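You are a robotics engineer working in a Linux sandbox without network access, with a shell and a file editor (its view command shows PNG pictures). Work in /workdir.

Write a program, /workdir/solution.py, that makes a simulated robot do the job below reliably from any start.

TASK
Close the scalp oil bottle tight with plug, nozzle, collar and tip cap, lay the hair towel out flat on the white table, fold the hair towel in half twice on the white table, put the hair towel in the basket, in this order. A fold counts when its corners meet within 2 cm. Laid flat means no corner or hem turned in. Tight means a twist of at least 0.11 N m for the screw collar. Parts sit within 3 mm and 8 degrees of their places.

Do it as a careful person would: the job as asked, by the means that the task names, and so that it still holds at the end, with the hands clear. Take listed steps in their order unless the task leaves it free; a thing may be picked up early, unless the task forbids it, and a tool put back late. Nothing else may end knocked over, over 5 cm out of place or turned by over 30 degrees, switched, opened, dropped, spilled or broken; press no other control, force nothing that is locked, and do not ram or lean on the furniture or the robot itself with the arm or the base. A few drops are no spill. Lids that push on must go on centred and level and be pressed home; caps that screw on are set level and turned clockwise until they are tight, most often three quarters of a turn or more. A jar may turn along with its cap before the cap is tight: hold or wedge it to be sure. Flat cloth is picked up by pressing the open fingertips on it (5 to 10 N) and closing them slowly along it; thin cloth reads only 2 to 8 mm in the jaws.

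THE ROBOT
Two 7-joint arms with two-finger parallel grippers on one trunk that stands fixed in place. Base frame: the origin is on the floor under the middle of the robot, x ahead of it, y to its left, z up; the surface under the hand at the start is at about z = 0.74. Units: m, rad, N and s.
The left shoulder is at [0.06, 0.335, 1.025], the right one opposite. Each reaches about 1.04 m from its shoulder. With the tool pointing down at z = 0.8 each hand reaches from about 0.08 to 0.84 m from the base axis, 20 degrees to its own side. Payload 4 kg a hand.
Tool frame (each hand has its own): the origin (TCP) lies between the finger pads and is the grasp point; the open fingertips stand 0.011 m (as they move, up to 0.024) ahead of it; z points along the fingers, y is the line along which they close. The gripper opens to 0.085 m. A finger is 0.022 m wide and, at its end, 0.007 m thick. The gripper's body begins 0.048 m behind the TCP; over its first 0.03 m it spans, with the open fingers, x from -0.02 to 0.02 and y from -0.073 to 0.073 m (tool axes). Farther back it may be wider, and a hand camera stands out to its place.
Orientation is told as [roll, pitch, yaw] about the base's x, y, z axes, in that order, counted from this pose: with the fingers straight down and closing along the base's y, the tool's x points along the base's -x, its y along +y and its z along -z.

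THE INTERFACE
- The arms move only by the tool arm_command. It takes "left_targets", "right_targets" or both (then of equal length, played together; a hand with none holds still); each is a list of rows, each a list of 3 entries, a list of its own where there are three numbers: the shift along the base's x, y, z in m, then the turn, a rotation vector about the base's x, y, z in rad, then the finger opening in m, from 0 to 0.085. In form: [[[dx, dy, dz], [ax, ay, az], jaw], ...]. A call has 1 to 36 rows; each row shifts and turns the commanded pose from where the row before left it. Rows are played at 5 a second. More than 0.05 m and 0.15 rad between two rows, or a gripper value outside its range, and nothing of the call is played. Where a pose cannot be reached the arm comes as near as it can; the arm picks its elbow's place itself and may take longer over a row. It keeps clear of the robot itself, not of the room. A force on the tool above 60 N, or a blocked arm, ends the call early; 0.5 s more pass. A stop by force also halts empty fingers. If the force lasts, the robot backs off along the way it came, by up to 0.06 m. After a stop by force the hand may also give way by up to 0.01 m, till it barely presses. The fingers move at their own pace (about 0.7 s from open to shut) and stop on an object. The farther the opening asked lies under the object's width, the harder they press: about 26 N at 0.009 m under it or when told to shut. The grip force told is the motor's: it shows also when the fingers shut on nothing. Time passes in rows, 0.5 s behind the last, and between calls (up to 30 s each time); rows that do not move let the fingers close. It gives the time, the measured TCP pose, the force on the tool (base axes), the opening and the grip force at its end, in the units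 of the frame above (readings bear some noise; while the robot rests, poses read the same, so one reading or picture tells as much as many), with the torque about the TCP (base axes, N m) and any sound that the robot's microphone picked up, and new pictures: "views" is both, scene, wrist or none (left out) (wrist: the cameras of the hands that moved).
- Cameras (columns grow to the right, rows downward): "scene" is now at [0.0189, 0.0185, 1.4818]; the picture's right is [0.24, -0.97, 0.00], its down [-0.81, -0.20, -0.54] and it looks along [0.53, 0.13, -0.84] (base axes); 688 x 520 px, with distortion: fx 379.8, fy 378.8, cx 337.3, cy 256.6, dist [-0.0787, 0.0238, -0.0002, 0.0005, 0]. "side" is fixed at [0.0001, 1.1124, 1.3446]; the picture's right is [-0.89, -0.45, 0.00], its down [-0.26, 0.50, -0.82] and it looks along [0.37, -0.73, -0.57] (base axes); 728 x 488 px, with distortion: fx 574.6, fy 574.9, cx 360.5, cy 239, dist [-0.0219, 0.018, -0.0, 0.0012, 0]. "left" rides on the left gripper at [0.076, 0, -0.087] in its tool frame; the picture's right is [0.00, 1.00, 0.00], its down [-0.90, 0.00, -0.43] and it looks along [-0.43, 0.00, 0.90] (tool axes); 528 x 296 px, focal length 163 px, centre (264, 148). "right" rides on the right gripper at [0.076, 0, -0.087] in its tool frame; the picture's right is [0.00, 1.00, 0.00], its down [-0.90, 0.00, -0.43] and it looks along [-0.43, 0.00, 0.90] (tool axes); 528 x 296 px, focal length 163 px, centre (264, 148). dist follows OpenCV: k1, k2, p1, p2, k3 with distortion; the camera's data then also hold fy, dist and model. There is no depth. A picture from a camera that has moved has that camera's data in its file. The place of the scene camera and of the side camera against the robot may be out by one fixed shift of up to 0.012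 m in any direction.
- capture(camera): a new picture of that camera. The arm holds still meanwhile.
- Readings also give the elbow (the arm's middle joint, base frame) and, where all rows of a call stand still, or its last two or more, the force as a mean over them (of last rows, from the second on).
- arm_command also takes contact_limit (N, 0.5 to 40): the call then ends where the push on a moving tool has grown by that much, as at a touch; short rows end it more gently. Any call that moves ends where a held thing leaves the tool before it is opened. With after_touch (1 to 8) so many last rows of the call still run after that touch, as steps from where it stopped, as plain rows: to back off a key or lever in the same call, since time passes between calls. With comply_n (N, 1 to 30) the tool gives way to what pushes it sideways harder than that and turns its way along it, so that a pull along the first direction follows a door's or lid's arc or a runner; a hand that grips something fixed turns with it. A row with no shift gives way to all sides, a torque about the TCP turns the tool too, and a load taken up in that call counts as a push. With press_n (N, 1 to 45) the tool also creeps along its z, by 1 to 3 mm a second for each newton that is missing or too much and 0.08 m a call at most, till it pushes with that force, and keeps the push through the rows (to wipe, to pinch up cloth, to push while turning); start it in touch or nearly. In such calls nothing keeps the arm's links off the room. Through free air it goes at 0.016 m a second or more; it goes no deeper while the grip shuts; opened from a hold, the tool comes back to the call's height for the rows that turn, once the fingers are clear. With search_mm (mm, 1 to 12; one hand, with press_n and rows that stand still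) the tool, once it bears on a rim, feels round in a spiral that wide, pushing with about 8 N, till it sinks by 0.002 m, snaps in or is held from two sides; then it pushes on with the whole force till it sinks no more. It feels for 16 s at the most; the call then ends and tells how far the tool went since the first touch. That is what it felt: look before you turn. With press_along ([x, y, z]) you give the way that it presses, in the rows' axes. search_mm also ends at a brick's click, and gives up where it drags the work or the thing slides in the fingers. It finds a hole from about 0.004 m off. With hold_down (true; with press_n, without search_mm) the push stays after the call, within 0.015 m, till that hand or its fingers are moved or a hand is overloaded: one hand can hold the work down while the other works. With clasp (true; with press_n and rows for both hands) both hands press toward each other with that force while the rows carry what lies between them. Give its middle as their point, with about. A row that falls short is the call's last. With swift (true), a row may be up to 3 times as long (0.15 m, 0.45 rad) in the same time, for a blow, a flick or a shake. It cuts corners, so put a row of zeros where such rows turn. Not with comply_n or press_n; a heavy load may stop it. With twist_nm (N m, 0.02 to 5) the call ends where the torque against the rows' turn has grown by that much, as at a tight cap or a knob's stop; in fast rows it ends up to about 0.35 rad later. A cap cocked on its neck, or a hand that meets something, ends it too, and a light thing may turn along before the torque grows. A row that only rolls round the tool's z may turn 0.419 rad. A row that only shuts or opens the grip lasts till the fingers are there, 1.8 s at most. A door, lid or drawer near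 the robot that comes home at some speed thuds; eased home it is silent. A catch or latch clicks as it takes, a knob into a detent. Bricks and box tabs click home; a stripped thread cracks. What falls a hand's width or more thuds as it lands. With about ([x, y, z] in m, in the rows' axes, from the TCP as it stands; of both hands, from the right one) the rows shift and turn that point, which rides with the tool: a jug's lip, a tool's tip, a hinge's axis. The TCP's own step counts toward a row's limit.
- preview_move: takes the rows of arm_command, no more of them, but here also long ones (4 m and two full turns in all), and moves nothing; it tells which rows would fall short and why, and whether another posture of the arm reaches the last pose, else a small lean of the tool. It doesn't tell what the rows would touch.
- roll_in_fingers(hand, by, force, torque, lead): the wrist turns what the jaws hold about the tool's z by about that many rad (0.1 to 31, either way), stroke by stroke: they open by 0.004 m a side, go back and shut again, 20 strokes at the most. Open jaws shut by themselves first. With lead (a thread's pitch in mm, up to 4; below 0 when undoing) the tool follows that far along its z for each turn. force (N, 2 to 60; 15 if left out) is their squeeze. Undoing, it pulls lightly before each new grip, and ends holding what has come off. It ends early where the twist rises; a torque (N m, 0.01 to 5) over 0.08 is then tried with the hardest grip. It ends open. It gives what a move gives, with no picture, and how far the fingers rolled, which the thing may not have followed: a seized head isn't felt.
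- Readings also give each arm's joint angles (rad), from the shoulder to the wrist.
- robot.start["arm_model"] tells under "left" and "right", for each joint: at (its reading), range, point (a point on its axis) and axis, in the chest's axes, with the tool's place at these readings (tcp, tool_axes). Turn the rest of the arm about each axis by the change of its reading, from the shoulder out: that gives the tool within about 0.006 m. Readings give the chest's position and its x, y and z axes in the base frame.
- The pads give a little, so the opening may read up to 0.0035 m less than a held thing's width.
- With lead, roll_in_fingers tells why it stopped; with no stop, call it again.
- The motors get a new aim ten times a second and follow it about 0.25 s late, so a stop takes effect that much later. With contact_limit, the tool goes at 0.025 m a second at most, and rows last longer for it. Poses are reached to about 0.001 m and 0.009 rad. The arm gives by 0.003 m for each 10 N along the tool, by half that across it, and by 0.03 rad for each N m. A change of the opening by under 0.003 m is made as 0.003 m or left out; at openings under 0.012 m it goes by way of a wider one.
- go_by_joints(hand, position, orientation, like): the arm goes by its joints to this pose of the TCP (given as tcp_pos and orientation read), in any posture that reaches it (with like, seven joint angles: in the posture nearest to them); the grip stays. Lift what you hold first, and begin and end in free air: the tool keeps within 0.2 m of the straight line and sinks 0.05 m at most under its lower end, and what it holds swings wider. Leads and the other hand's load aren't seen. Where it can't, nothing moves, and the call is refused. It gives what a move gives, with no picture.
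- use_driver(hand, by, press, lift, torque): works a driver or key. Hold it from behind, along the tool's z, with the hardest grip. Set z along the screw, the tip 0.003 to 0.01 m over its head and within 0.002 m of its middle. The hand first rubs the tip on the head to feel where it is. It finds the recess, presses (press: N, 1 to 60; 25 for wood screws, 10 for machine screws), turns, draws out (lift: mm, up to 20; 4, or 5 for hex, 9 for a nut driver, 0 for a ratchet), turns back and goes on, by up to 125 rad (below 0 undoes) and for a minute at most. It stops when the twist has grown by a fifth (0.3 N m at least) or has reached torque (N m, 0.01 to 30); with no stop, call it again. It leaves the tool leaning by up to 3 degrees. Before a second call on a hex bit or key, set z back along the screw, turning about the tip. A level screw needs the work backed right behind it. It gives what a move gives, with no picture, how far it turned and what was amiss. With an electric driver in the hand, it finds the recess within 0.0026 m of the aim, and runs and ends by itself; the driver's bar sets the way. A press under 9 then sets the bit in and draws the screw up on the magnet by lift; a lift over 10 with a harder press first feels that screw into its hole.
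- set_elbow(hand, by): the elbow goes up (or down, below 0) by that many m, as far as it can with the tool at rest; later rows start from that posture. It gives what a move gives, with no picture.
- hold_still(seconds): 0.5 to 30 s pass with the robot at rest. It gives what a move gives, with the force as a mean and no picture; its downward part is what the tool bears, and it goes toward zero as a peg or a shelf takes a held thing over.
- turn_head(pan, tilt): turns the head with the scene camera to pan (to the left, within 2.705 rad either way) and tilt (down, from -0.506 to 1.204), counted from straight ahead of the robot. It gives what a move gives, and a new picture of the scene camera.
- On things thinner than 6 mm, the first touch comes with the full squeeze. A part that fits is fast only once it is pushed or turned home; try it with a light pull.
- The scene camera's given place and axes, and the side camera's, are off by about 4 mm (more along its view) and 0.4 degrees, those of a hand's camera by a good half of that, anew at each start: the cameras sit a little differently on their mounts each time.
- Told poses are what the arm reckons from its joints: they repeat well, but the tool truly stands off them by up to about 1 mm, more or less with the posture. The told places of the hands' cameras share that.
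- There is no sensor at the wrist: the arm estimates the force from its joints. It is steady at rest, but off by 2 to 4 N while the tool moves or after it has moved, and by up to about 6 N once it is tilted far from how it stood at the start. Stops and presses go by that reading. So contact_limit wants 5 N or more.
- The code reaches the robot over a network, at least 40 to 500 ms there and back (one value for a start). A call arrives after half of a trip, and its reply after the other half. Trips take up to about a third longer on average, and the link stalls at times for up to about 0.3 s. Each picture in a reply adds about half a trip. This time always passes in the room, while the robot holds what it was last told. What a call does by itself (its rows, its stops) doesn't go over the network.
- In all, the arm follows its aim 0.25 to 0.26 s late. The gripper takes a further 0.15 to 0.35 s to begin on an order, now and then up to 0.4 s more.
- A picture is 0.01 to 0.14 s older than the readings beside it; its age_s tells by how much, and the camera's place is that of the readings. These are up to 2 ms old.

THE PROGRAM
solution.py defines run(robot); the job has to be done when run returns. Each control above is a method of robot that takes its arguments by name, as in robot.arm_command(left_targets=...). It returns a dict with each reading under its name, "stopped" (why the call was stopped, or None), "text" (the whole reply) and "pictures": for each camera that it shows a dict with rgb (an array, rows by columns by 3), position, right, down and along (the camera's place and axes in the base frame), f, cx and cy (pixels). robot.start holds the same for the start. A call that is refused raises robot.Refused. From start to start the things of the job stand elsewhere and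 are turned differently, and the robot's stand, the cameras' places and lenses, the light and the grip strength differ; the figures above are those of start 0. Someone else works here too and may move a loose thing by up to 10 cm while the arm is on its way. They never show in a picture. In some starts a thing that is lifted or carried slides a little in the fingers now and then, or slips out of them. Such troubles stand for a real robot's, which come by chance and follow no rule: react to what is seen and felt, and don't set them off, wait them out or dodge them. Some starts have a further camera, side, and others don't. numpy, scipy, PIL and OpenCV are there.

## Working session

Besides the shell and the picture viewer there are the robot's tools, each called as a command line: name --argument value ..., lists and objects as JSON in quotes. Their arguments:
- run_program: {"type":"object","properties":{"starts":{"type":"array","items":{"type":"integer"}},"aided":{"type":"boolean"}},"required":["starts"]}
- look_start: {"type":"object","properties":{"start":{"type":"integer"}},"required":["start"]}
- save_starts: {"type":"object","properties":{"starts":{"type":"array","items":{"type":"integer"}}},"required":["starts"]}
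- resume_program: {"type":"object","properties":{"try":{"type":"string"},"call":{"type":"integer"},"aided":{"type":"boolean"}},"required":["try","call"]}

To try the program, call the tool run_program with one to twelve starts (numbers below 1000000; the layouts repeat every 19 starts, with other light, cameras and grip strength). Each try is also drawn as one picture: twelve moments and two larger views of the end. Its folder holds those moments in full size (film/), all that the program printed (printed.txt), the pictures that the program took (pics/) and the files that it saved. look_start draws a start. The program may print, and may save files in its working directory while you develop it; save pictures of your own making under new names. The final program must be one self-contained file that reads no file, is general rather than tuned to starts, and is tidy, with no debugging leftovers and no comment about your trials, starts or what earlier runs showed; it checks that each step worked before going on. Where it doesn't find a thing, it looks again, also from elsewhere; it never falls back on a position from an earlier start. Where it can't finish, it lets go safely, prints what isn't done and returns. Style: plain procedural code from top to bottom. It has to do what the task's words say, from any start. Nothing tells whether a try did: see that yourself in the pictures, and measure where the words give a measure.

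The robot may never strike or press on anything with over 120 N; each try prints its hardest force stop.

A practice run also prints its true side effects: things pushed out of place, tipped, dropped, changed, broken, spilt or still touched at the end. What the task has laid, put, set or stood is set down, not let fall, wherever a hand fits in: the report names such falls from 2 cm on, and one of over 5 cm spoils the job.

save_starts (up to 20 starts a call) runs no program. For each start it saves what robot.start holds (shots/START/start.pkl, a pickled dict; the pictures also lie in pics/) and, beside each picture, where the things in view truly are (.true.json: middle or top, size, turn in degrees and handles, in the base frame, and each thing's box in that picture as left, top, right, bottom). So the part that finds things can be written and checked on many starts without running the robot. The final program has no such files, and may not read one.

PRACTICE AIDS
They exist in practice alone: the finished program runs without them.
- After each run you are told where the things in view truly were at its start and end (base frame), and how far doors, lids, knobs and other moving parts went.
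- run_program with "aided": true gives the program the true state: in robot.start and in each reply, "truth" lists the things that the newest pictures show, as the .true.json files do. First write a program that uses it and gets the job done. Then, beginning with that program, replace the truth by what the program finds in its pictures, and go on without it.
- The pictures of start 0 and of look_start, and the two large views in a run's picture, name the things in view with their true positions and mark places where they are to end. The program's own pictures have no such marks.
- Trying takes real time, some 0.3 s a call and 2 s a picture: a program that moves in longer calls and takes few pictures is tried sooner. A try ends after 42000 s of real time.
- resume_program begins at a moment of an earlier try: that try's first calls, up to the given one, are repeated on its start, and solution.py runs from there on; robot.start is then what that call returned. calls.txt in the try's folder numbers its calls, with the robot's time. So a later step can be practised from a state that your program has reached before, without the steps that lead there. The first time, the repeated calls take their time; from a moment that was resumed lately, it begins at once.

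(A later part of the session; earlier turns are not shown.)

run_program --starts '[0,1,2,3,4,5,6,7,10,14,15,17]' --aided true

```text
start 0: the program ran to its end; ended at 204 s after 58 calls; force stops 0; side effects: none; picture: runs/026_start0/film.png
truly, at the start (base frame, m): scalp oil bottle middle [0.564, 0.478, 0.794], turned -93.0 degrees; nozzle middle [0.492, 0.452, 0.763], turned -93.0 degrees; drip plug middle [0.496, 0.51, 0.753], turned -93.0 degrees; screw collar middle [0.431, 0.457, 0.753], turned -93.0 degrees; tip cap middle [0.436, 0.513, 0.752], turned -93.0 degrees; hair towel middle [0.529, 0.164, 0.766], its own corners [[0.596, 0.236, 0.743], [0.527, 0.178, 0.743], [0.398, 0.239, 0.743], [0.573, 0.116, 0.783]], 20% lying open; white table top [0.665, 0.172, 0.74], turned 90.0 degrees; towel basket top [0.495, -0.188, 0.744], turned -90.0 degrees; small yellow tray middle [0.504, 0.481, 0.745], turned -93.0 degrees; yellow t-shirt middle [0.722, 0.433, 0.772], its own corners (two of the hem, then the upper outer ends) [[0.801, 0.437, 0.741], [0.729, 0.429, 0.741], [0.673, 0.531, 0.741], [0.777, 0.356, 0.741]], the middle of its top edge [0.638, 0.456, 0.745], 21% lying open; basket middle [0.495, -0.188, 0.762], turned -90.0 degrees
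truly, at the end (base frame, m): scalp oil bottle middle [0.564, 0.478, 0.794], turned -93.0 degrees; nozzle middle [0.492, 0.452, 0.763], turned -93.0 degrees; drip plug middle [0.496, 0.51, 0.753], turned -93.0 degrees; screw collar middle [0.431, 0.457, 0.753], turned -93.0 degrees; tip cap middle [0.436, 0.513, 0.752], turned -93.0 degrees; hair towel middle [0.563, 0.104, 0.751], its own corners [[0.338, -0.034, 0.743], [0.406, 0.087, 0.744], [0.808, 0.233, 0.747], [0.616, 0.16, 0.743]], 40% lying open; white table top [0.665, 0.172, 0.74], turned 90.0 degrees; towel basket top [0.495, -0.188, 0.744], turned -90.0 degrees; yellow t-shirt middle [0.722, 0.433, 0.772], its own corners (two of the hem, then the upper outer ends) [[0.801, 0.437, 0.741], [0.729, 0.429, 0.741], [0.673, 0.531, 0.741], [0.777, 0.356, 0.741]], the middle of its top edge [0.638, 0.456, 0.745], 21% lying open; basket middle [0.495, -0.188, 0.762], turned -90.0 degrees; leaflet middle [0.924, 0.412, 0.873], turned -90.0 degrees; leaflet middle [0.924, -0.068, 0.873], turned -90.0 degrees; mini blender base middle [0.739, -0.103, 0.782], turned -90.0 degrees; small yellow tray middle [0.504, 0.481, 0.745], turned -93.0 degrees

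start 1: the program ran to its end; ended at 191 s after 60 calls; force stops 2, the hardest at 72 N; side effects: none; picture: runs/026_start1/film.png
truly, at the start (base frame, m): scalp oil bottle middle [0.496, 0.366, 0.794], turned -94.0 degrees; nozzle middle [0.424, 0.341, 0.763], turned -94.0 degrees; drip plug middle [0.428, 0.399, 0.753], turned -94.0 degrees; screw collar middle [0.362, 0.348, 0.753], turned -94.0 degrees; tip cap middle [0.368, 0.403, 0.752], turned -94.0 degrees; hair towel middle [0.529, 0.064, 0.766], its own corners [[0.596, 0.136, 0.743], [0.527, 0.078, 0.743], [0.398, 0.139, 0.743], [0.573, 0.016, 0.783]], 20% lying open; white table top [0.665, 0.072, 0.74], turned 90.0 degrees; towel basket top [0.495, -0.288, 0.744], turned -90.0 degrees; small yellow tray middle [0.436, 0.371, 0.745], turned -94.0 degrees; basket middle [0.495, -0.288, 0.762], turned -90.0 degrees
truly, at the end (base frame, m): scalp oil bottle middle [0.496, 0.366, 0.794], turned -94.0 degrees; nozzle middle [0.424, 0.341, 0.763], turned -94.0 degrees; drip plug middle [0.428, 0.399, 0.753], turned -94.0 degrees; screw collar middle [0.362, 0.348, 0.753], turned -94.0 degrees; tip cap middle [0.368, 0.403, 0.752], turned -94.0 degrees; hair towel middle [0.833, 0.236, 0.771], its own corners [[0.816, 0.344, 0.743], [0.798, 0.275, 0.745], [0.76, 0.181, 0.743], [0.872, 0.154, 0.779]], 21% lying open; white table top [0.665, 0.072, 0.74], turned 90.0 degrees; towel basket top [0.495, -0.288, 0.744], turned -90.0 degrees; mini blender base middle [0.739, -0.203, 0.782], turned -90.0 degrees; yellow t-shirt middle [0.722, 0.333, 0.771], its own corners (two of the hem, then the upper outer ends) [[0.8, 0.338, 0.741], [0.728, 0.329, 0.741], [0.673, 0.431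, 0.741], [0.777, 0.257, 0.741]], the middle of its top edge [0.638, 0.356, 0.745], 20% lying open; basket middle [0.495, -0.288, 0.762], turned -90.0 degrees; leaflet middle [0.924, -0.168, 0.873], turned -90.0 degrees; leaflet middle [0.954, 0.318, 0.873], turned -90.0 degrees; small yellow tray middle [0.436, 0.371, 0.745], turned -94.0 degrees

start 2: the program ran to its end; ended at 213 s after 60 calls; force stops 0; side effects: none; picture: runs/026_start2/film.png
truly, at the start (base frame, m): scalp oil bottle middle [0.469, 0.514, 0.794], turned -94.0 degrees; nozzle middle [0.397, 0.489, 0.763], turned -94.0 degrees; drip plug middle [0.401, 0.547, 0.753], turned -94.0 degrees; screw collar middle [0.336, 0.495, 0.753], turned -94.0 degrees; tip cap middle [0.341, 0.551, 0.752], turned -94.0 degrees; hair towel middle [0.479, 0.214, 0.766], its own corners [[0.546, 0.286, 0.743], [0.477, 0.228, 0.743], [0.348, 0.289, 0.743], [0.523, 0.166, 0.783]], 20% lying open; white table top [0.615, 0.222, 0.74], turned 90.0 degrees; towel basket top [0.445, -0.138, 0.744], turned -90.0 degrees; basket middle [0.445, -0.138, 0.762], turned -90.0 degrees; small yellow tray middle [0.409, 0.518, 0.745], turned -94.0 degrees
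truly, at the end (base frame, m): scalp oil bottle middle [0.469, 0.514, 0.794], turned -94.0 degrees; nozzle middle [0.397, 0.489, 0.763], turned -94.0 degrees; drip plug middle [0.401, 0.547, 0.753], turned -94.0 degrees; screw collar middle [0.336, 0.495, 0.753], turned -94.0 degrees; tip cap middle [0.341, 0.551, 0.752], turned -94.0 degrees; hair towel middle [0.484, 0.201, 0.751], its own corners [[0.739, 0.286, 0.754], [0.477, 0.378, 0.743], [0.296, 0.015, 0.743], [0.351, 0.261, 0.743]], 46% lying open; white table top [0.615, 0.222, 0.74], turned 90.0 degrees; towel basket top [0.445, -0.138, 0.744], turned -90.0 degrees; yellow t-shirt middle [0.672, 0.483, 0.772], its own corners (two of the hem, then the upper outer ends) [[0.751, 0.487, 0.741], [0.679, 0.479, 0.741], [0.623, 0.581, 0.741], [0.727, 0.406, 0.741]], the middle of its top edge [0.588, 0.506, 0.745], 21% lying open; basket middle [0.445, -0.138, 0.762], turned -90.0 degrees; leaflet middle [0.874, 0.462, 0.873], turned -90.0 degrees; mini blender base middle [0.689, -0.053, 0.782], turned -90.0 degrees; leaflet middle [0.874, -0.018, 0.873], turned -90.0 degrees; small yellow tray middle [0.409, 0.518, 0.745], turned -94.0 degrees

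start 3: the program ran to its end; ended at 249 s after 59 calls; force stops 0; side effects: none; picture: runs/026_start3/film.png
truly, at the start (base frame, m): scalp oil bottle middle [0.544, 0.415, 0.794], turned -101.0 degrees; nozzle middle [0.47, 0.398, 0.763], turned -101.0 degrees; drip plug middle [0.48, 0.455, 0.753], turned -101.0 degrees; screw collar middle [0.409, 0.412, 0.753], turned -101.0 degrees; tip cap middle [0.421, 0.466, 0.752], turned -101.0 degrees; hair towel middle [0.529, 0.114, 0.766], its own corners [[0.596, 0.186, 0.743], [0.527, 0.128, 0.743], [0.398, 0.189, 0.743], [0.573, 0.066, 0.783]], 20% lying open; white table top [0.665, 0.122, 0.74], turned 90.0 degrees; towel basket top [0.495, -0.238, 0.744], turned -90.0 degrees; small yellow tray middle [0.485, 0.426, 0.745], turned -101.0 degrees; yellow t-shirt middle [0.722, 0.383, 0.772], its own corners (two of the hem, then the upper outer ends) [[0.801, 0.388, 0.741], [0.729, 0.379, 0.741], [0.673, 0.481, 0.741], [0.777, 0.306, 0.741]], the middle of its top edge [0.638, 0.406, 0.745], 21% lying open; basket middle [0.495, -0.238, 0.762], turned -90.0 degrees
truly, at the end (base frame, m): scalp oil bottle middle [0.544, 0.415, 0.794], turned -101.0 degrees; nozzle middle [0.47, 0.398, 0.763], turned -101.0 degrees; drip plug middle [0.48, 0.455, 0.753], turned -101.0 degrees; screw collar middle [0.409, 0.412, 0.753], turned -101.0 degrees; tip cap middle [0.421, 0.466, 0.752], turned -101.0 degrees; hair towel middle [0.616, 0.255, 0.754], its own corners [[0.772, 0.121, 0.746], [0.664, 0.383, 0.783], [0.602, 0.102, 0.743], [0.452, 0.256, 0.743]], 38% lying open; white table top [0.665, 0.122, 0.74], turned 90.0 degrees; towel basket top [0.478, -0.22, 0.744], turned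 -88.0 degrees; yellow t-shirt middle [0.722, 0.383, 0.771], its own corners (two of the hem, then the upper outer ends) [[0.801, 0.388, 0.741], [0.729, 0.379, 0.741], [0.673, 0.481, 0.741], [0.777, 0.306, 0.741]], the middle of its top edge [0.638, 0.406, 0.745], 20% lying open; basket middle [0.478, -0.22, 0.762], turned -88.0 degrees; leaflet middle [0.924, 0.362, 0.873], turned -90.0 degrees; leaflet middle [0.924, -0.118, 0.873], turned -90.0 degrees; mini blender base middle [0.739, -0.153, 0.782], turned -90.0 degrees; small yellow tray middle [0.485, 0.426, 0.745], turned -101.0 degrees

start 4: the program ran to its end; ended at 213 s after 58 calls; force stops 0; side effects: none; picture: runs/026_start4/film.png
truly, at the start (base frame, m): scalp oil bottle middle [0.519, 0.526, 0.794], turned -94.0 degrees; nozzle middle [0.446, 0.501, 0.763], turned -94.0 degrees; drip plug middle [0.451, 0.559, 0.753], turned -94.0 degrees; screw collar middle [0.385, 0.508, 0.753], turned -94.0 degrees; tip cap middle [0.391, 0.564, 0.752], turned -94.0 degrees; hair towel middle [0.529, 0.214, 0.766], its own corners [[0.596, 0.286, 0.743], [0.527, 0.228, 0.743], [0.398, 0.289, 0.743], [0.573, 0.166, 0.783]], 20% lying open; white table top [0.665, 0.222, 0.74], turned 90.0 degrees; towel basket top [0.495, -0.138, 0.744], turned -90.0 degrees; basket middle [0.495, -0.138, 0.762], turned -90.0 degrees; small yellow tray middle [0.459, 0.53, 0.745], turned -94.0 degrees; yellow t-shirt middle [0.722, 0.483, 0.772], its own corners (two of the hem, then the upper outer ends) [[0.801, 0.487, 0.741], [0.729, 0.479, 0.741], [0.673, 0.581, 0.741], [0.777, 0.406, 0.741]], the middle of its top edge [0.638, 0.506, 0.745], 21% lying open
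truly, at the end (base frame, m): scalp oil bottle middle [0.519, 0.526, 0.794], turned -94.0 degrees; nozzle middle [0.446, 0.501, 0.763], turned -94.0 degrees; drip plug middle [0.451, 0.559, 0.753], turned -94.0 degrees; screw collar middle [0.385, 0.508, 0.753], turned -94.0 degrees; tip cap middle [0.391, 0.564, 0.752], turned -94.0 degrees; hair towel middle [0.536, 0.206, 0.75], its own corners [[0.346, 0.008, 0.763], [0.351, 0.268, 0.745], [0.794, 0.296, 0.743], [0.575, 0.326, 0.745]], 44% lying open; white table top [0.665, 0.222, 0.74], turned 90.0 degrees; towel basket top [0.495, -0.138, 0.744], turned -90.0 degrees; yellow t-shirt middle [0.722, 0.483, 0.772], its own corners (two of the hem, then the upper outer ends) [[0.801, 0.487, 0.741], [0.729, 0.479, 0.741], [0.673, 0.581, 0.741], [0.777, 0.406, 0.741]], the middle of its top edge [0.638, 0.506, 0.745], 21% lying open; leaflet middle [0.924, 0.462, 0.873], turned -90.0 degrees; basket middle [0.495, -0.138, 0.762], turned -90.0 degrees; leaflet middle [0.924, -0.018, 0.873], turned -90.0 degrees; mini blender base middle [0.739, -0.053, 0.782], turned -90.0 degrees; small yellow tray middle [0.459, 0.53, 0.745], turned -94.0 degrees

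start 5: the program ran to its end; ended at 232 s after 61 calls; force stops 0; side effects: none; picture: runs/026_start5/film.png
truly, at the start (base frame, m): scalp oil bottle middle [0.56, 0.626, 0.794], turned -64.0 degrees; nozzle middle [0.51, 0.569, 0.763], turned -64.0 degrees; drip plug middle [0.485, 0.621, 0.753], turned -64.0 degrees; screw collar middle [0.453, 0.544, 0.753], turned -64.0 degrees; tip cap middle [0.431, 0.595, 0.752], turned -64.0 degrees; hair towel middle [0.579, 0.264, 0.766], its own corners [[0.646, 0.336, 0.743], [0.577, 0.278, 0.743], [0.448, 0.339, 0.743], [0.623, 0.216, 0.783]], 20% lying open; white table top [0.715, 0.272, 0.74], turned 90.0 degrees; towel basket top [0.545, -0.088, 0.744], turned -90.0 degrees; small yellow tray middle [0.506, 0.6, 0.745], turned -64.0 degrees; basket middle [0.545, -0.088, 0.762], turned -90.0 degrees; yellow t-shirt middle [0.772, 0.533, 0.772], its own corners (two of the hem, then the upper outer ends) [[0.851, 0.538, 0.741], [0.779, 0.529, 0.741], [0.723, 0.631, 0.741], [0.827, 0.456, 0.741]], the middle of its top edge [0.688, 0.556, 0.745], 21% lying open
truly, at the end (base frame, m): scalp oil bottle middle [0.56, 0.626, 0.794], turned -64.0 degrees; nozzle middle [0.51, 0.569, 0.763], turned -64.0 degrees; drip plug middle [0.485, 0.621, 0.753], turned -64.0 degrees; screw collar middle [0.453, 0.544, 0.753], turned -64.0 degrees; tip cap middle [0.431, 0.595, 0.752], turned -64.0 degrees; hair towel middle [0.604, 0.23, 0.756], its own corners [[0.409, 0.129, 0.75], [0.401, 0.248, 0.747], [0.806, 0.355, 0.743], [0.753, 0.332, 0.743]], 34% lying open; white table top [0.715, 0.272, 0.74], turned 90.0 degrees; towel basket top [0.545, -0.088, 0.744], turned -90.0 degrees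; yellow t-shirt middle [0.772, 0.533, 0.772], its own corners (two of the hem, then the upper outer ends) [[0.851, 0.538, 0.741], [0.779, 0.529, 0.741], [0.723, 0.631, 0.741], [0.829, 0.458, 0.741]], the middle of its top edge [0.688, 0.556, 0.745], 20% lying open; basket middle [0.545, -0.088, 0.762], turned -90.0 degrees; leaflet middle [0.974, 0.512, 0.873], turned -90.0 degrees; mini blender base middle [0.789, -0.003, 0.782], turned -90.0 degrees; leaflet middle [0.974, 0.032, 0.873], turned -90.0 degrees; small yellow tray middle [0.506, 0.6, 0.745], turned -64.0 degrees

start 6: the program ran to its end; ended at 211 s after 59 calls; force stops 0; side effects: none; picture: runs/026_start6/film.png
truly, at the start (base frame, m): scalp oil bottle middle [0.557, 0.481, 0.794], turned -91.0 degrees; nozzle middle [0.487, 0.452, 0.763], turned -91.0 degrees; drip plug middle [0.488, 0.51, 0.753], turned -91.0 degrees; screw collar middle [0.425, 0.455, 0.753], turned -91.0 degrees; tip cap middle [0.428, 0.511, 0.752], turned -91.0 degrees; hair towel middle [0.529, 0.164, 0.766], its own corners [[0.596, 0.236, 0.743], [0.527, 0.178, 0.743], [0.398, 0.239, 0.743], [0.573, 0.116, 0.783]], 20% lying open; white table top [0.665, 0.172, 0.74], turned 90.0 degrees; towel basket top [0.495, -0.188, 0.744], turned -90.0 degrees; basket middle [0.495, -0.188, 0.762], turned -90.0 degrees; small yellow tray middle [0.497, 0.482, 0.745], turned -91.0 degrees
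truly, at the end (base frame, m): scalp oil bottle middle [0.557, 0.481, 0.794], turned -91.0 degrees; nozzle middle [0.487, 0.452, 0.763], turned -91.0 degrees; drip plug middle [0.488, 0.51, 0.753], turned -91.0 degrees; screw collar middle [0.425, 0.455, 0.753], turned -91.0 degrees; tip cap middle [0.428, 0.511, 0.752], turned -91.0 degrees; hair towel middle [0.549, 0.139, 0.743], its own corners [[0.324, -0.008, 0.743], [0.322, 0.277, 0.743], [0.766, 0.294, 0.743], [0.773, -0.005, 0.743]], 97% lying open; white table top [0.665, 0.172, 0.74], turned 90.0 degrees; towel basket top [0.495, -0.188, 0.744], turned -90.0 degrees; basket middle [0.495, -0.188, 0.762], turned -90.0 degrees; small yellow tray middle [0.497, 0.482, 0.745], turned -91.0 degrees; yellow t-shirt middle [0.722, 0.433, 0.772], its own corners (two of the hem, then the upper outer ends) [[0.801, 0.438, 0.741], [0.729, 0.429, 0.741], [0.673, 0.531, 0.741], [0.777, 0.356, 0.741]], the middle of its top edge [0.638, 0.456, 0.745], 21% lying open; mini blender base middle [0.739, -0.103, 0.782], turned -90.0 degrees

start 7: the program ran to its end; ended at 209 s after 59 calls; force stops 0; side effects: none; picture: runs/026_start7/film.png
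truly, at the start (base frame, m): scalp oil bottle middle [0.492, 0.481, 0.794], turned -86.0 degrees; nozzle middle [0.424, 0.446, 0.763], turned -86.0 degrees; drip plug middle [0.42, 0.503, 0.753], turned -86.0 degrees; screw collar middle [0.362, 0.443, 0.753], turned -86.0 degrees; tip cap middle [0.36, 0.499, 0.752], turned -86.0 degrees; hair towel middle [0.479, 0.164, 0.766], its own corners [[0.546, 0.236, 0.743], [0.477, 0.178, 0.743], [0.348, 0.239, 0.743], [0.523, 0.116, 0.783]], 20% lying open; white table top [0.615, 0.172, 0.74], turned 90.0 degrees; towel basket top [0.445, -0.188, 0.744], turned -90.0 degrees; small yellow tray middle [0.432, 0.476, 0.745], turned -86.0 degrees; yellow t-shirt middle [0.672, 0.433, 0.772], its own corners (two of the hem, then the upper outer ends) [[0.751, 0.437, 0.741], [0.679, 0.429, 0.741], [0.623, 0.531, 0.741], [0.727, 0.356, 0.741]], the middle of its top edge [0.588, 0.456, 0.745], 21% lying open; basket middle [0.445, -0.188, 0.762], turned -90.0 degrees
truly, at the end (base frame, m): scalp oil bottle middle [0.492, 0.481, 0.794], turned -86.0 degrees; nozzle middle [0.424, 0.446, 0.763], turned -86.0 degrees; drip plug middle [0.42, 0.503, 0.753], turned -86.0 degrees; screw collar middle [0.362, 0.443, 0.753], turned -86.0 degrees; tip cap middle [0.36, 0.499, 0.752], turned -86.0 degrees; hair towel middle [0.499, 0.143, 0.748], its own corners [[0.303, -0.049, 0.769], [0.337, 0.203, 0.749], [0.713, 0.288, 0.751], [0.536, 0.334, 0.749]], 56% lying open; white table top [0.615, 0.172, 0.74], turned 90.0 degrees; towel basket top [0.445, -0.188, 0.744], turned -90.0 degrees; yellow t-shirt middle [0.672, 0.433, 0.772], its own corners (two of the hem, then the upper outer ends) [[0.751, 0.437, 0.741], [0.679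, 0.429, 0.741], [0.623, 0.531, 0.741], [0.727, 0.356, 0.741]], the middle of its top edge [0.588, 0.456, 0.745], 21% lying open; basket middle [0.445, -0.188, 0.762], turned -90.0 degrees; leaflet middle [0.874, 0.412, 0.873], turned -90.0 degrees; mini blender base middle [0.689, -0.103, 0.782], turned -90.0 degrees; leaflet middle [0.874, -0.068, 0.873], turned -90.0 degrees; small yellow tray middle [0.432, 0.476, 0.745], turned -86.0 degrees

start 10: the program ran to its end; ended at 205 s after 58 calls; force stops 0; side effects: none; picture: runs/026_start10/film.png
truly, at the start (base frame, m): scalp oil bottle middle [0.5, 0.528, 0.794], turned -98.0 degrees; nozzle middle [0.427, 0.508, 0.763], turned -98.0 degrees; drip plug middle [0.435, 0.565, 0.753], turned -98.0 degrees; screw collar middle [0.366, 0.518, 0.753], turned -98.0 degrees; tip cap middle [0.375, 0.574, 0.752], turned -98.0 degrees; hair towel middle [0.529, 0.214, 0.766], its own corners [[0.596, 0.286, 0.743], [0.527, 0.228, 0.743], [0.398, 0.289, 0.743], [0.573, 0.166, 0.783]], 20% lying open; white table top [0.665, 0.222, 0.74], turned 90.0 degrees; towel basket top [0.495, -0.138, 0.744], turned -90.0 degrees; basket middle [0.495, -0.138, 0.762], turned -90.0 degrees
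truly, at the end (base frame, m): scalp oil bottle middle [0.5, 0.528, 0.794], turned -98.0 degrees; nozzle middle [0.427, 0.508, 0.763], turned -98.0 degrees; drip plug middle [0.435, 0.565, 0.753], turned -98.0 degrees; screw collar middle [0.366, 0.518, 0.753], turned -98.0 degrees; tip cap middle [0.375, 0.574, 0.752], turned -98.0 degrees; hair towel middle [0.531, 0.194, 0.75], its own corners [[0.338, -0.002, 0.758], [0.355, 0.268, 0.745], [0.784, 0.299, 0.743], [0.569, 0.282, 0.745]], 43% lying open; white table top [0.665, 0.222, 0.74], turned 90.0 degrees; towel basket top [0.495, -0.138, 0.744], turned -90.0 degrees; yellow t-shirt middle [0.722, 0.483, 0.772], its own corners (two of the hem, then the upper outer ends) [[0.801, 0.487, 0.741], [0.729, 0.479, 0.741], [0.673, 0.581, 0.741], [0.777, 0.406, 0.741]], the middle of its top edge [0.638, 0.506, 0.745], 21% lying open; basket middle [0.495, -0.138, 0.762], turned -90.0 degrees; leaflet middle [0.924, 0.462, 0.873], turned -90.0 degrees; leaflet middle [0.924, -0.018, 0.873], turned -90.0 degrees; mini blender base middle [0.739, -0.053, 0.782], turned -90.0 degrees; small yellow tray middle [0.441, 0.536, 0.745], turned -98.0 degrees

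start 14: the program ran to its end; ended at 215 s after 53 calls; force stops 0; side effects: none; picture: runs/026_start14/film.png
truly, at the start (base frame, m): scalp oil bottle middle [0.64, 0.533, 0.794], turned -86.0 degrees; nozzle middle [0.572, 0.497, 0.763], turned -86.0 degrees; drip plug middle [0.568, 0.555, 0.753], turned -86.0 degrees; screw collar middle [0.51, 0.495, 0.753], turned -86.0 degrees; tip cap middle [0.508, 0.551, 0.752], turned -86.0 degrees; hair towel middle [0.629, 0.214, 0.766], its own corners [[0.696, 0.286, 0.743], [0.627, 0.228, 0.743], [0.498, 0.289, 0.743], [0.673, 0.166, 0.783]], 20% lying open; white table top [0.765, 0.222, 0.74], turned 90.0 degrees; towel basket top [0.595, -0.138, 0.744], turned -90.0 degrees; small yellow tray middle [0.58, 0.528, 0.745], turned -86.0 degrees; basket middle [0.595, -0.138, 0.762], turned -90.0 degrees
truly, at the end (base frame, m): scalp oil bottle middle [0.64, 0.533, 0.794], turned -86.0 degrees; nozzle middle [0.572, 0.497, 0.763], turned -86.0 degrees; drip plug middle [0.568, 0.555, 0.753], turned -86.0 degrees; screw collar middle [0.51, 0.495, 0.753], turned -86.0 degrees; tip cap middle [0.508, 0.551, 0.752], turned -86.0 degrees; hair towel middle [0.62, 0.177, 0.749], its own corners [[0.428, 0.149, 0.743], [0.513, 0.038, 0.769], [0.625, 0.38, 0.743], [0.84, 0.306, 0.747]], 51% lying open; white table top [0.765, 0.222, 0.74], turned 90.0 degrees; towel basket top [0.595, -0.138, 0.744], turned -90.0 degrees; yellow t-shirt middle [0.822, 0.483, 0.772], its own corners (two of the hem, then the upper outer ends) [[0.901, 0.487, 0.741], [0.829, 0.479, 0.741], [0.773, 0.581, 0.741], [0.877, 0.406, 0.741]], the middle of its top edge [0.738, 0.506, 0.745], 21% lying open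; basket middle [0.595, -0.138, 0.762], turned -90.0 degrees; leaflet middle [1.024, 0.462, 0.873], turned -90.0 degrees; mini blender base middle [0.839, -0.053, 0.782], turned -90.0 degrees; small yellow tray middle [0.58, 0.528, 0.745], turned -86.0 degrees; leaflet middle [1.024, -0.018, 0.873], turned -90.0 degrees

start 15: the program ran to its end; ended at 205 s after 58 calls; force stops 0; side effects: none; picture: runs/026_start15/film.png
truly, at the start (base frame, m): scalp oil bottle middle [0.548, 0.555, 0.794], turned -101.0 degrees; nozzle middle [0.474, 0.54, 0.763], turned -101.0 degrees; drip plug middle [0.485, 0.597, 0.753], turned -101.0 degrees; screw collar middle [0.413, 0.554, 0.753], turned -101.0 degrees; tip cap middle [0.427, 0.609, 0.752], turned -101.0 degrees; hair towel middle [0.529, 0.264, 0.766], its own corners [[0.596, 0.336, 0.743], [0.527, 0.278, 0.743], [0.398, 0.339, 0.743], [0.573, 0.216, 0.783]], 20% lying open; towel basket top [0.495, -0.088, 0.744], turned -90.0 degrees; small yellow tray middle [0.49, 0.567, 0.745], turned -101.0 degrees; basket middle [0.495, -0.088, 0.762], turned -90.0 degrees
truly, at the end (base frame, m): scalp oil bottle middle [0.548, 0.555, 0.794], turned -101.0 degrees; nozzle middle [0.474, 0.54, 0.763], turned -101.0 degrees; drip plug middle [0.485, 0.597, 0.753], turned -101.0 degrees; screw collar middle [0.413, 0.554, 0.753], turned -101.0 degrees; tip cap middle [0.427, 0.609, 0.752], turned -101.0 degrees; hair towel middle [0.538, 0.25, 0.75], its own corners [[0.352, 0.052, 0.757], [0.352, 0.307, 0.745], [0.794, 0.352, 0.747], [0.576, 0.328, 0.743]], 44% lying open; white table top [0.665, 0.272, 0.74], turned 90.0 degrees; towel basket top [0.495, -0.088, 0.744], turned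 -90.0 degrees; yellow t-shirt middle [0.722, 0.533, 0.772], its own corners (two of the hem, then the upper outer ends) [[0.801, 0.537, 0.741], [0.729, 0.529, 0.741], [0.673, 0.631, 0.741], [0.777, 0.456, 0.741]], the middle of its top edge [0.638, 0.556, 0.745], 21% lying open; basket middle [0.495, -0.088, 0.762], turned -90.0 degrees; leaflet middle [0.924, 0.512, 0.873], turned -90.0 degrees; leaflet middle [0.924, 0.032, 0.873], turned -90.0 degrees; mini blender base middle [0.739, -0.003, 0.782], turned -90.0 degrees; small yellow tray middle [0.49, 0.567, 0.745], turned -101.0 degrees

start 17: the program ran to its end; ended at 208 s after 58 calls; force stops 0; side effects: none; picture: runs/026_start17/film.png
truly, at the start (base frame, m): scalp oil bottle middle [0.614, 0.529, 0.794], turned -92.0 degrees; nozzle middle [0.543, 0.501, 0.763], turned -92.0 degrees; drip plug middle [0.544, 0.559, 0.753], turned -92.0 degrees; screw collar middle [0.481, 0.505, 0.753], turned -92.0 degrees; tip cap middle [0.484, 0.561, 0.752], turned -92.0 degrees; hair towel middle [0.629, 0.214, 0.766], its own corners [[0.696, 0.286, 0.743], [0.627, 0.228, 0.743], [0.498, 0.289, 0.743], [0.673, 0.166, 0.783]], 20% lying open; white table top [0.765, 0.222, 0.74], turned 90.0 degrees; towel basket top [0.595, -0.138, 0.744], turned -90.0 degrees; small yellow tray middle [0.554, 0.531, 0.745], turned -92.0 degrees; basket middle [0.595, -0.138, 0.762], turned -90.0 degrees; yellow t-shirt middle [0.822, 0.483, 0.772], its own corners (two of the hem, then the upper outer ends) [[0.901, 0.487, 0.741], [0.829, 0.479, 0.741], [0.773, 0.581, 0.741], [0.877, 0.406, 0.741]], the middle of its top edge [0.738, 0.506, 0.745], 21% lying open
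truly, at the end (base frame, m): scalp oil bottle middle [0.614, 0.529, 0.794], turned -92.0 degrees; nozzle middle [0.543, 0.501, 0.763], turned -92.0 degrees; drip plug middle [0.544, 0.559, 0.753], turned -92.0 degrees; screw collar middle [0.481, 0.505, 0.753], turned -92.0 degrees; tip cap middle [0.484, 0.561, 0.752], turned -92.0 degrees; hair towel middle [0.639, 0.194, 0.751], its own corners [[0.438, 0.009, 0.756], [0.448, 0.247, 0.745], [0.891, 0.29, 0.754], [0.693, 0.33, 0.746]], 45% lying open; white table top [0.765, 0.222, 0.74], turned 90.0 degrees; towel basket top [0.595, -0.138, 0.744], turned -90.0 degrees; yellow t-shirt middle [0.822, 0.483, 0.772], its own corners (two of the hem, then the upper outer ends) [[0.901, 0.487, 0.741], [0.829, 0.479, 0.741], [0.773, 0.581, 0.741], [0.877, 0.406, 0.741]], the middle of its top edge [0.738, 0.506, 0.745], 21% lying open; basket middle [0.595, -0.138, 0.762], turned -90.0 degrees; leaflet middle [1.024, 0.462, 0.873], turned -90.0 degrees; leaflet middle [1.024, -0.018, 0.873], turned -90.0 degrees; mini blender base middle [0.839, -0.053, 0.782], turned -90.0 degrees; small yellow tray middle [0.554, 0.531, 0.745], turned -92.0 degrees
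```

```bash
cd /workdir && cat > tools/looks.py <<'E'
import sys,glob,cv2,numpy as np
run=sys.argv[1]; starts=sys.argv[2].split(','); size=int(sys.argv[3]) if len(sys.argv)>3 else 260
rows=[]
for s in starts:
    fs=sorted(glob.glob(f'runs/{run}_start{s}/look*.png'))
    ims=[cv2.resize(cv2.imread(f),(size,size),interpolation=cv2.INTER_AREA) for f in fs]
    if ims: cv2.putText(ims[0],s,(5,20),0,.7,(0,255,255),2)
    rows.append(ims)
n=max(map(len,rows))
im=np.vstack([np.hstack(r+[np.zeros((size,size,3),np.uint8)]*(n-len(r))) for r in rows])
cv2.imwrite('v/a.png',im)
E
python tools/looks.py 026 0,2,4,6,7,14 && grep -h ACTION runs/026_start*/log.txt | awk '{printf "%s ", $2} NR%6==0{print ""}'; ls runs/026_start0
```

```text
tip diagonal tip diagonal tip diagonal 
tip tip tip tip tip tip 
tip diagonal tip diagonal tip diagonal 
tip tip diagonal tip tip diagonal 
tip diagonal tip diagonal tip diagonal 
tip diagonal tip diagonal tip diagonal 
tip diagonal hem diagonal tip diagonal 
tip diagonal tip diagonal tip diagonal 
tip diagonal tip diagonal tip diagonal 
tip tip tip diagonal tip diagonal 
tip diagonal hem diagonal hem hem 
tip diagonal tip diagonal tip diagonal 
calls.txt
film
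film.png
log.txt
look01.png
look02.png
look03.png
look04.png
look05.png
look06.png
pics
printed.txt
solution.py
```

View /workdir/v/a.png

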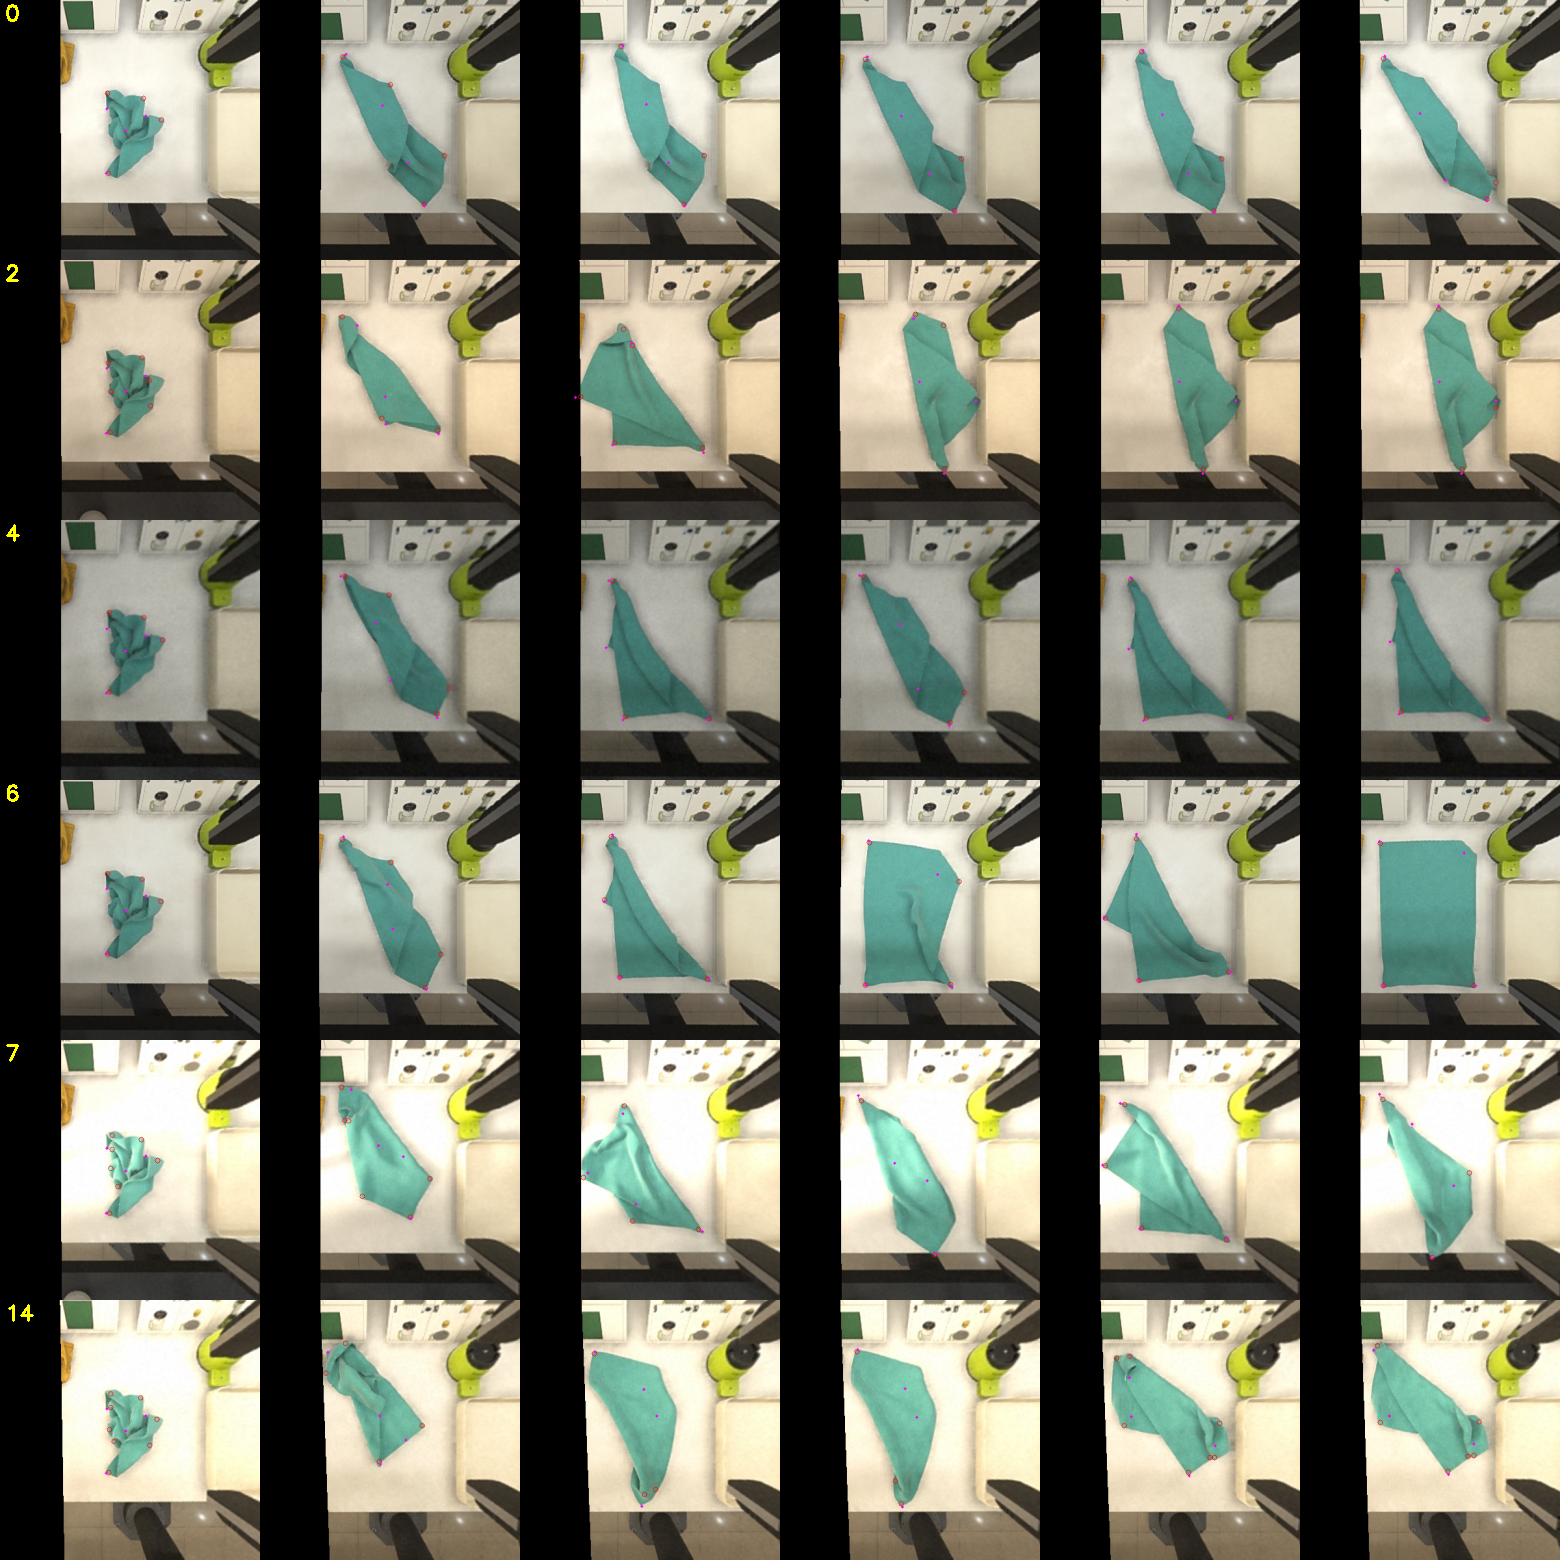

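```bash
cd /workdir && for s in 4 6 0; do echo == $s; grep -E "rect|ACTION|look|^pinched" runs/026_start$s/log.txt | sed -E 's/^pinched t ([0-9.]+) r [0-9]+ (.) (\[[^]]*\]) F (\[[^]]*\]) w ([0-9.]+).*/P \1 \2 w \5/' | cut -c1-260 | head -22; done
```

```text
== 4
   look 1 9.3 [[596, 286, 743], [527, 228, 743], [398, 289, 743], [573, 166, 783]] 0.2
   rect [0.529  0.2052] 0.197 [0.2123 0.118 ] 0.0377 tips [([0.561, 0.115], np.float64(1.32)), ([0.629, 0.173], np.float64(1.68)), ([0.644, 0.278], np.float64(1.46)), ([0.402, 0.277], np.float64(1.14))] hems []
ACTION tip
P 18.4 l w 0.0067
   look 2 46.2 [[352, 39, 743], [467, 183, 743], [788, 333, 743], [644, 228, 743]] 0.41
   rect [0.5815 0.1647] 0.285 [0.4701 0.1066] 0.0651 tips [([0.363, 0.039], np.float64(1.67)), ([0.444, 0.002], np.float64(2.24)), ([0.729, 0.185], np.float64(2.23)), ([0.789, 0.322], np.float64(0.86))] hems []
ACTION diagonal
P 56.4 l w 0.0065
P 56.4 r w 0.0048
   look 3 76.4 [[346, 7, 759], [347, 266, 745], [775, 309, 743], [569, 318, 744]] 0.44
   rect [0.4988 0.1778] 1.416 [0.3078 0.2331] 0.1393 tips [([0.349, -0.001], np.float64(0.78)), ([0.773, 0.297], np.float64(0.66)), ([0.356, 0.258], np.float64(1.71))] hems []
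ACTION tip
P 87.2 l w 0.0072
   look 4 114.7 [[327, 62, 743], [442, 158, 743], [791, 337, 743], [640, 215, 743]] 0.45
   rect [0.5347 0.1626] 0.016 [0.383  0.1418] 0.0925 tips [([0.337, 0.061], np.float64(1.62)), ([0.43, 0.016], np.float64(2.29)), ([0.786, 0.326], np.float64(0.63))] hems []
ACTION diagonal
P 129.2 l w 0.0137
P 129.2 r w 0.0067
   look 5 149.0 [[348, -3, 757], [345, 264, 745], [785, 304, 745], [564, 310, 744]] 0.44
   rect [0.5412 0.1658] 1.456 [0.2338 0.3419] 0.1169 tips [([0.353, -0.003], np.float64(0.82)), ([0.776, 0.304], np.float64(0.69)), ([0.353, 0.256], np.float64(1.73))] hems []
ACTION tip
P 157.2 l w 0.0408
== 6
   look 1 8.8 [[596, 236, 743], [527, 178, 743], [398, 239, 743], [573, 116, 783]] 0.2
   rect [0.5241 0.1606] 0.198 [0.2163 0.1187] 0.039 tips [([0.558, 0.071], np.float64(1.34)), ([0.625, 0.127], np.float64(1.65)), ([0.64, 0.234], np.float64(1.49)), ([0.395, 0.234], np.float64(1.14))] hems []
ACTION tip
P 20.0 l w 0.0055
   look 2 50.5 [[317, 22, 743], [502, 125, 743], [786, 275, 743], [641, 140, 743]] 0.46
   rect [0.5359 0.1138] -0.068 [0.3812 0.1755] 0.0996 tips [([0.321, 0.024], np.float64(1.64)), ([0.424, -0.024], np.float64(2.27)), ([0.709, 0.13], np.float64(2.3)), ([0.778, 0.28], np.float64(0.73))] hems [np.float64(0.058)]
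ACTION diagonal
P 60.5 l w 0.009
P 60.5 r w 0.0047
   look 3 79.2 [[349, -49, 756], [354, 227, 745], [792, 247, 743], [586, 274, 745]] 0.46
   rect [0.4901 0.1493] 0.847 [0.3686 0.1824] 0.0885 tips [([0.347, -0.045], np.float64(0.78)), ([0.785, 0.252], np.float64(0.77)), ([0.593, 0.271], np.float64(2.05)), ([0.355, 0.226], np.float64(1.72))] hems [np.float64(0.059)]
ACTION hem 0
P 88.7 l w 0.0043
P 88.7 r w 0.0051
   look 4 112.7 [[326, 4, 755], [330, 270, 744], [775, 259, 743], [670, 48, 743]] 0.8
   rect [0.5499 0.1449] -0.069 [0.4165 0.2578] 0.0268 tips [([0.332, 0.009], np.float64(0.86)), ([0.647, -0.018], np.float64(2.29)), ([0.769, 0.257], np.float64(1.71)), ([0.331, 0.27], np.float64(1.41))] hems []
ACTION diagonal
P 122.5 l w 0.0055
P 122.5 r w 0.0082
   look 5 141.3 [[370, -54, 745], [343, 228, 746], [794, 236, 753], [537, 335, 747]] 0.56
   rect [0.5132 0.182 ] 0.59 [0.4006 0.1832] 0.0514 tips [([0.37, -0.047], np.float64(1.51)), ([0.781, 0.235], np.float64(0.89)), ([0.536, 0.333], np.float64(1.7)), ([0.344, 0.228], np.float64(1.62))] hems [np.float64(0.036)]
ACTION hem 0
== 0
   look 1 9.0 [[596, 236, 743], [527, 178, 743], [398, 239, 743], [573, 116, 783]] 0.2
   rect [0.5262 0.1581] 0.195 [0.2162 0.121 ] 0.038 tips [([0.56, 0.067], np.float64(1.35)), ([0.627, 0.125], np.float64(1.67)), ([0.643, 0.234], np.float64(1.49)), ([0.396, 0.232], np.float64(1.14))] hems []
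ACTION tip
P 20.5 l w 0.0072
   look 2 51.5 [[327, 26, 743], [461, 76, 743], [794, 269, 743], [636, 157, 743]] 0.43
   rect [0.5615 0.136 ] 1.151 [0.4564 0.1353] 0.0979 tips [([0.481, -0.034], np.float64(2.2)), ([0.699, 0.133], np.float64(2.29)), ([0.787, 0.277], np.float64(0.79)), ([0.332, 0.027], np.float64(1.71))] hems []
ACTION diagonal
P 59.4 l w 0.0436
P 59.4 r w 0.0432
   look 3 78.3 [[327, 26, 743], [461, 77, 743], [821, 216, 751], [640, 145, 743]] 0.43
   rect [0.5588 0.1133] 1.135 [0.3934 0.1695] 0.106 tips [([0.482, -0.034], np.float64(2.24)), ([0.819, 0.222], np.float64(0.92)), ([0.333, 0.028], np.float64(1.49))] hems []
ACTION tip
P 89.1 l w 0.0081
   look 4 116.2 [[307, -4, 743], [427, 74, 743], [786, 264, 746], [604, 161, 743]] 0.43
   rect [0.5387 0.1101] -0.205 [0.242  0.3207] 0.116 tips [([0.311, -0.004], np.float64(1.61)), ([0.473, -0.026], np.float64(2.2)), ([0.778, 0.269], np.float64(0.76))] hems []
ACTION diagonal
P 123.7 l w 0.0504
P 123.7 r w 0.0501
   look 5 142.9 [[308, -4, 743], [428, 75, 743], [806, 217, 751], [608, 156, 743]] 0.43
   rect [0.5293 0.1104] 1.135 [0.4165 0.161 ] 0.1227 tips [([0.472, -0.027], np.float64(2.21)), ([0.802, 0.221], np.float64(0.9)), ([0.312, -0.001], np.float64(1.57))] hems []
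ACTION tip
P 153.4 l w 0.0081
```

```bash
cd /workdir && python tools/looks.py 026 1,3,5,10,15,17 && grep -h -i -E "stopp|force on|blocked|short|left the" runs/026_start*/log.txt | cut -c1-200 | head -20
```

```text
pinched t 59.4 r 449 l [0.75, 0.262, 0.763, -2.739, 0.001, -0.002] F [-0.1, 2.3, -0.5] w 0.0436 0.0 stopped in row 8 (left hand): the held thing left the tool; the commanded pose is now the measured o
pinched t 59.4 r 449 r [0.377, 0.031, 0.765, -3.101, 0.007, -0.01] F [2.3, -1.6, 3.8] w 0.0432 0.3 stopped in row 8 (left hand): the held thing left the tool; the commanded pose is now the measured on
pinched t 123.7 r 949 l [0.74, 0.254, 0.762, -2.749, 0.001, -0.003] F [-1.1, 2.4, 0.8] w 0.0504 0.1 stopped in row 7 (left hand): the held thing left the tool; the commanded pose is now the measured o
pinched t 123.7 r 949 r [0.352, 0.012, 0.764, -2.806, 0.004, 0.001] F [1.5, -0.7, 4.1] w 0.0501 0.7 stopped in row 7 (left hand): the held thing left the tool; the commanded pose is now the measured o
pinched t 187.7 r 1585 l [0.744, 0.255, 0.763, -2.637, 0.0, 0.0] F [0.6, 1.8, 0.8] w 0.0432 0.0 stopped in row 8 (left hand): the held thing left the tool; the commanded pose is now the measured one
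pinched t 187.7 r 1585 r [0.388, -0.023, 0.766, -2.764, 0.008, -0.007] F [1.2, -1.5, 3.2] w 0.0412 1.1 stopped in row 8 (left hand): the held thing left the tool; the commanded pose is now the measure
carry left hand out of reach, approached as far as the arm can: row 15 (row 15: joint 1 at its end (1 is at the shoulder); short by 0.029 m and 0.035 rad) [([0.58, 0.03, 1.17, -2.08, -0.2, -0.31], 0.0
carry left hand out of reach, approached as far as the arm can: row 1 (row 1: joint 1 at its end (1 is at the shoulder); short by 0.022 m and 0.087 rad) stops so far: 1, the hardest at 72 N [([0.68, 0
carry left hand out of reach, approached as far as the arm can: row 2 (row 2: joint 1 at its end (1 is at the shoulder); short by 0.015 m and 0.017 rad) stops so far: 1, the hardest at 72 N [([0.9, 0.
pinched t 143.5 r 1794 l [0.847, 0.125, 0.83, -4.112, -0.105, -0.415] F [1.0, 3.6, 1.6] w 0.0582 0.1 left hand out of reach, approached as far as the arm can: row 3 (row 3: joint 1 at its end (1 is at
carry left hand out of reach, approached as far as the arm can: row 4 (row 4: joint 1 at its end (1 is at the shoulder); short by 0.008 m and 0.017 rad) stops so far: 2, the hardest at 72 N [([0.76, 0
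pinched t 171.3 r 1962 l [0.818, 0.139, 0.829, -3.633, -0.115, -0.273] F [0.2, 2.4, 0.9] w 0.0582 0.0 left hand out of reach, approached as far as the arm can: row 5 (row 5: joint 1 at its end (1 is a
pinched t 147.9 r 1408 l [0.738, 0.339, 0.762, -2.925, 0.0, -0.002] F [-0.5, -0.9, 0.9] w 0.0424 0.2 stopped in row 8 (left hand): the held thing left the tool; the commanded pose is now the measured 
pinched t 125.3 r 1382 l [0.863, 0.312, 0.768, -2.752, -0.003, -0.3] F [0.3, 1.1, 1.1] w 0.0052 31.0 stopped in row 11 (left hand): the held thing left the tool; the commanded pose is now the measured
pinched t 125.3 r 1382 r [0.504, 0.075, 0.768, -2.827, 0.007, -0.005] F [-0.4, 0.4, 1.4] w 0.0068 7.2 stopped in row 11 (left hand): the held thing left the tool; the commanded pose is now the measure
carry stopped in row 3 (left hand): the held thing left the tool; the commanded pose is now the measured one [([0.38, 0.26, 0.82, -0.77, -0.0, -0.0], 0.0), ([0.36, 0.05, 0.82, -2.19, -0.01, -0.0], 0.0
pinched t 123.0 r 1389 l [0.705, 0.154, 0.767, -2.845, -0.002, -0.012] F [-2.0, -2.4, 2.5] w 0.0416 0.0 stopped in row 8 (right hand): the held thing left the tool; the commanded pose is now the measu
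pinched t 123.0 r 1389 r [0.306, 0.096, 0.762, -2.704, 0.001, -0.002] F [0.8, 1.4, -0.2] w 0.0437 0.1 stopped in row 8 (right hand): the held thing left the tool; the commanded pose is now the measure
pinched t 150.4 r 1533 l [0.305, 0.095, 0.762, -2.787, -0.002, -0.001] F [-0.8, -0.1, 3.2] w 0.0432 1.5 stopped in row 8 (left hand): the held thing left the tool; the commanded pose is now the measur
pinched t 157.2 r 1649 l [0.739, 0.287, 0.763, -2.714, -0.001, -0.003] F [-1.0, -0.2, -1.4] w 0.0408 0.2 stopped in row 8 (left hand): the held thing left the tool; the commanded pose is now the measu
```

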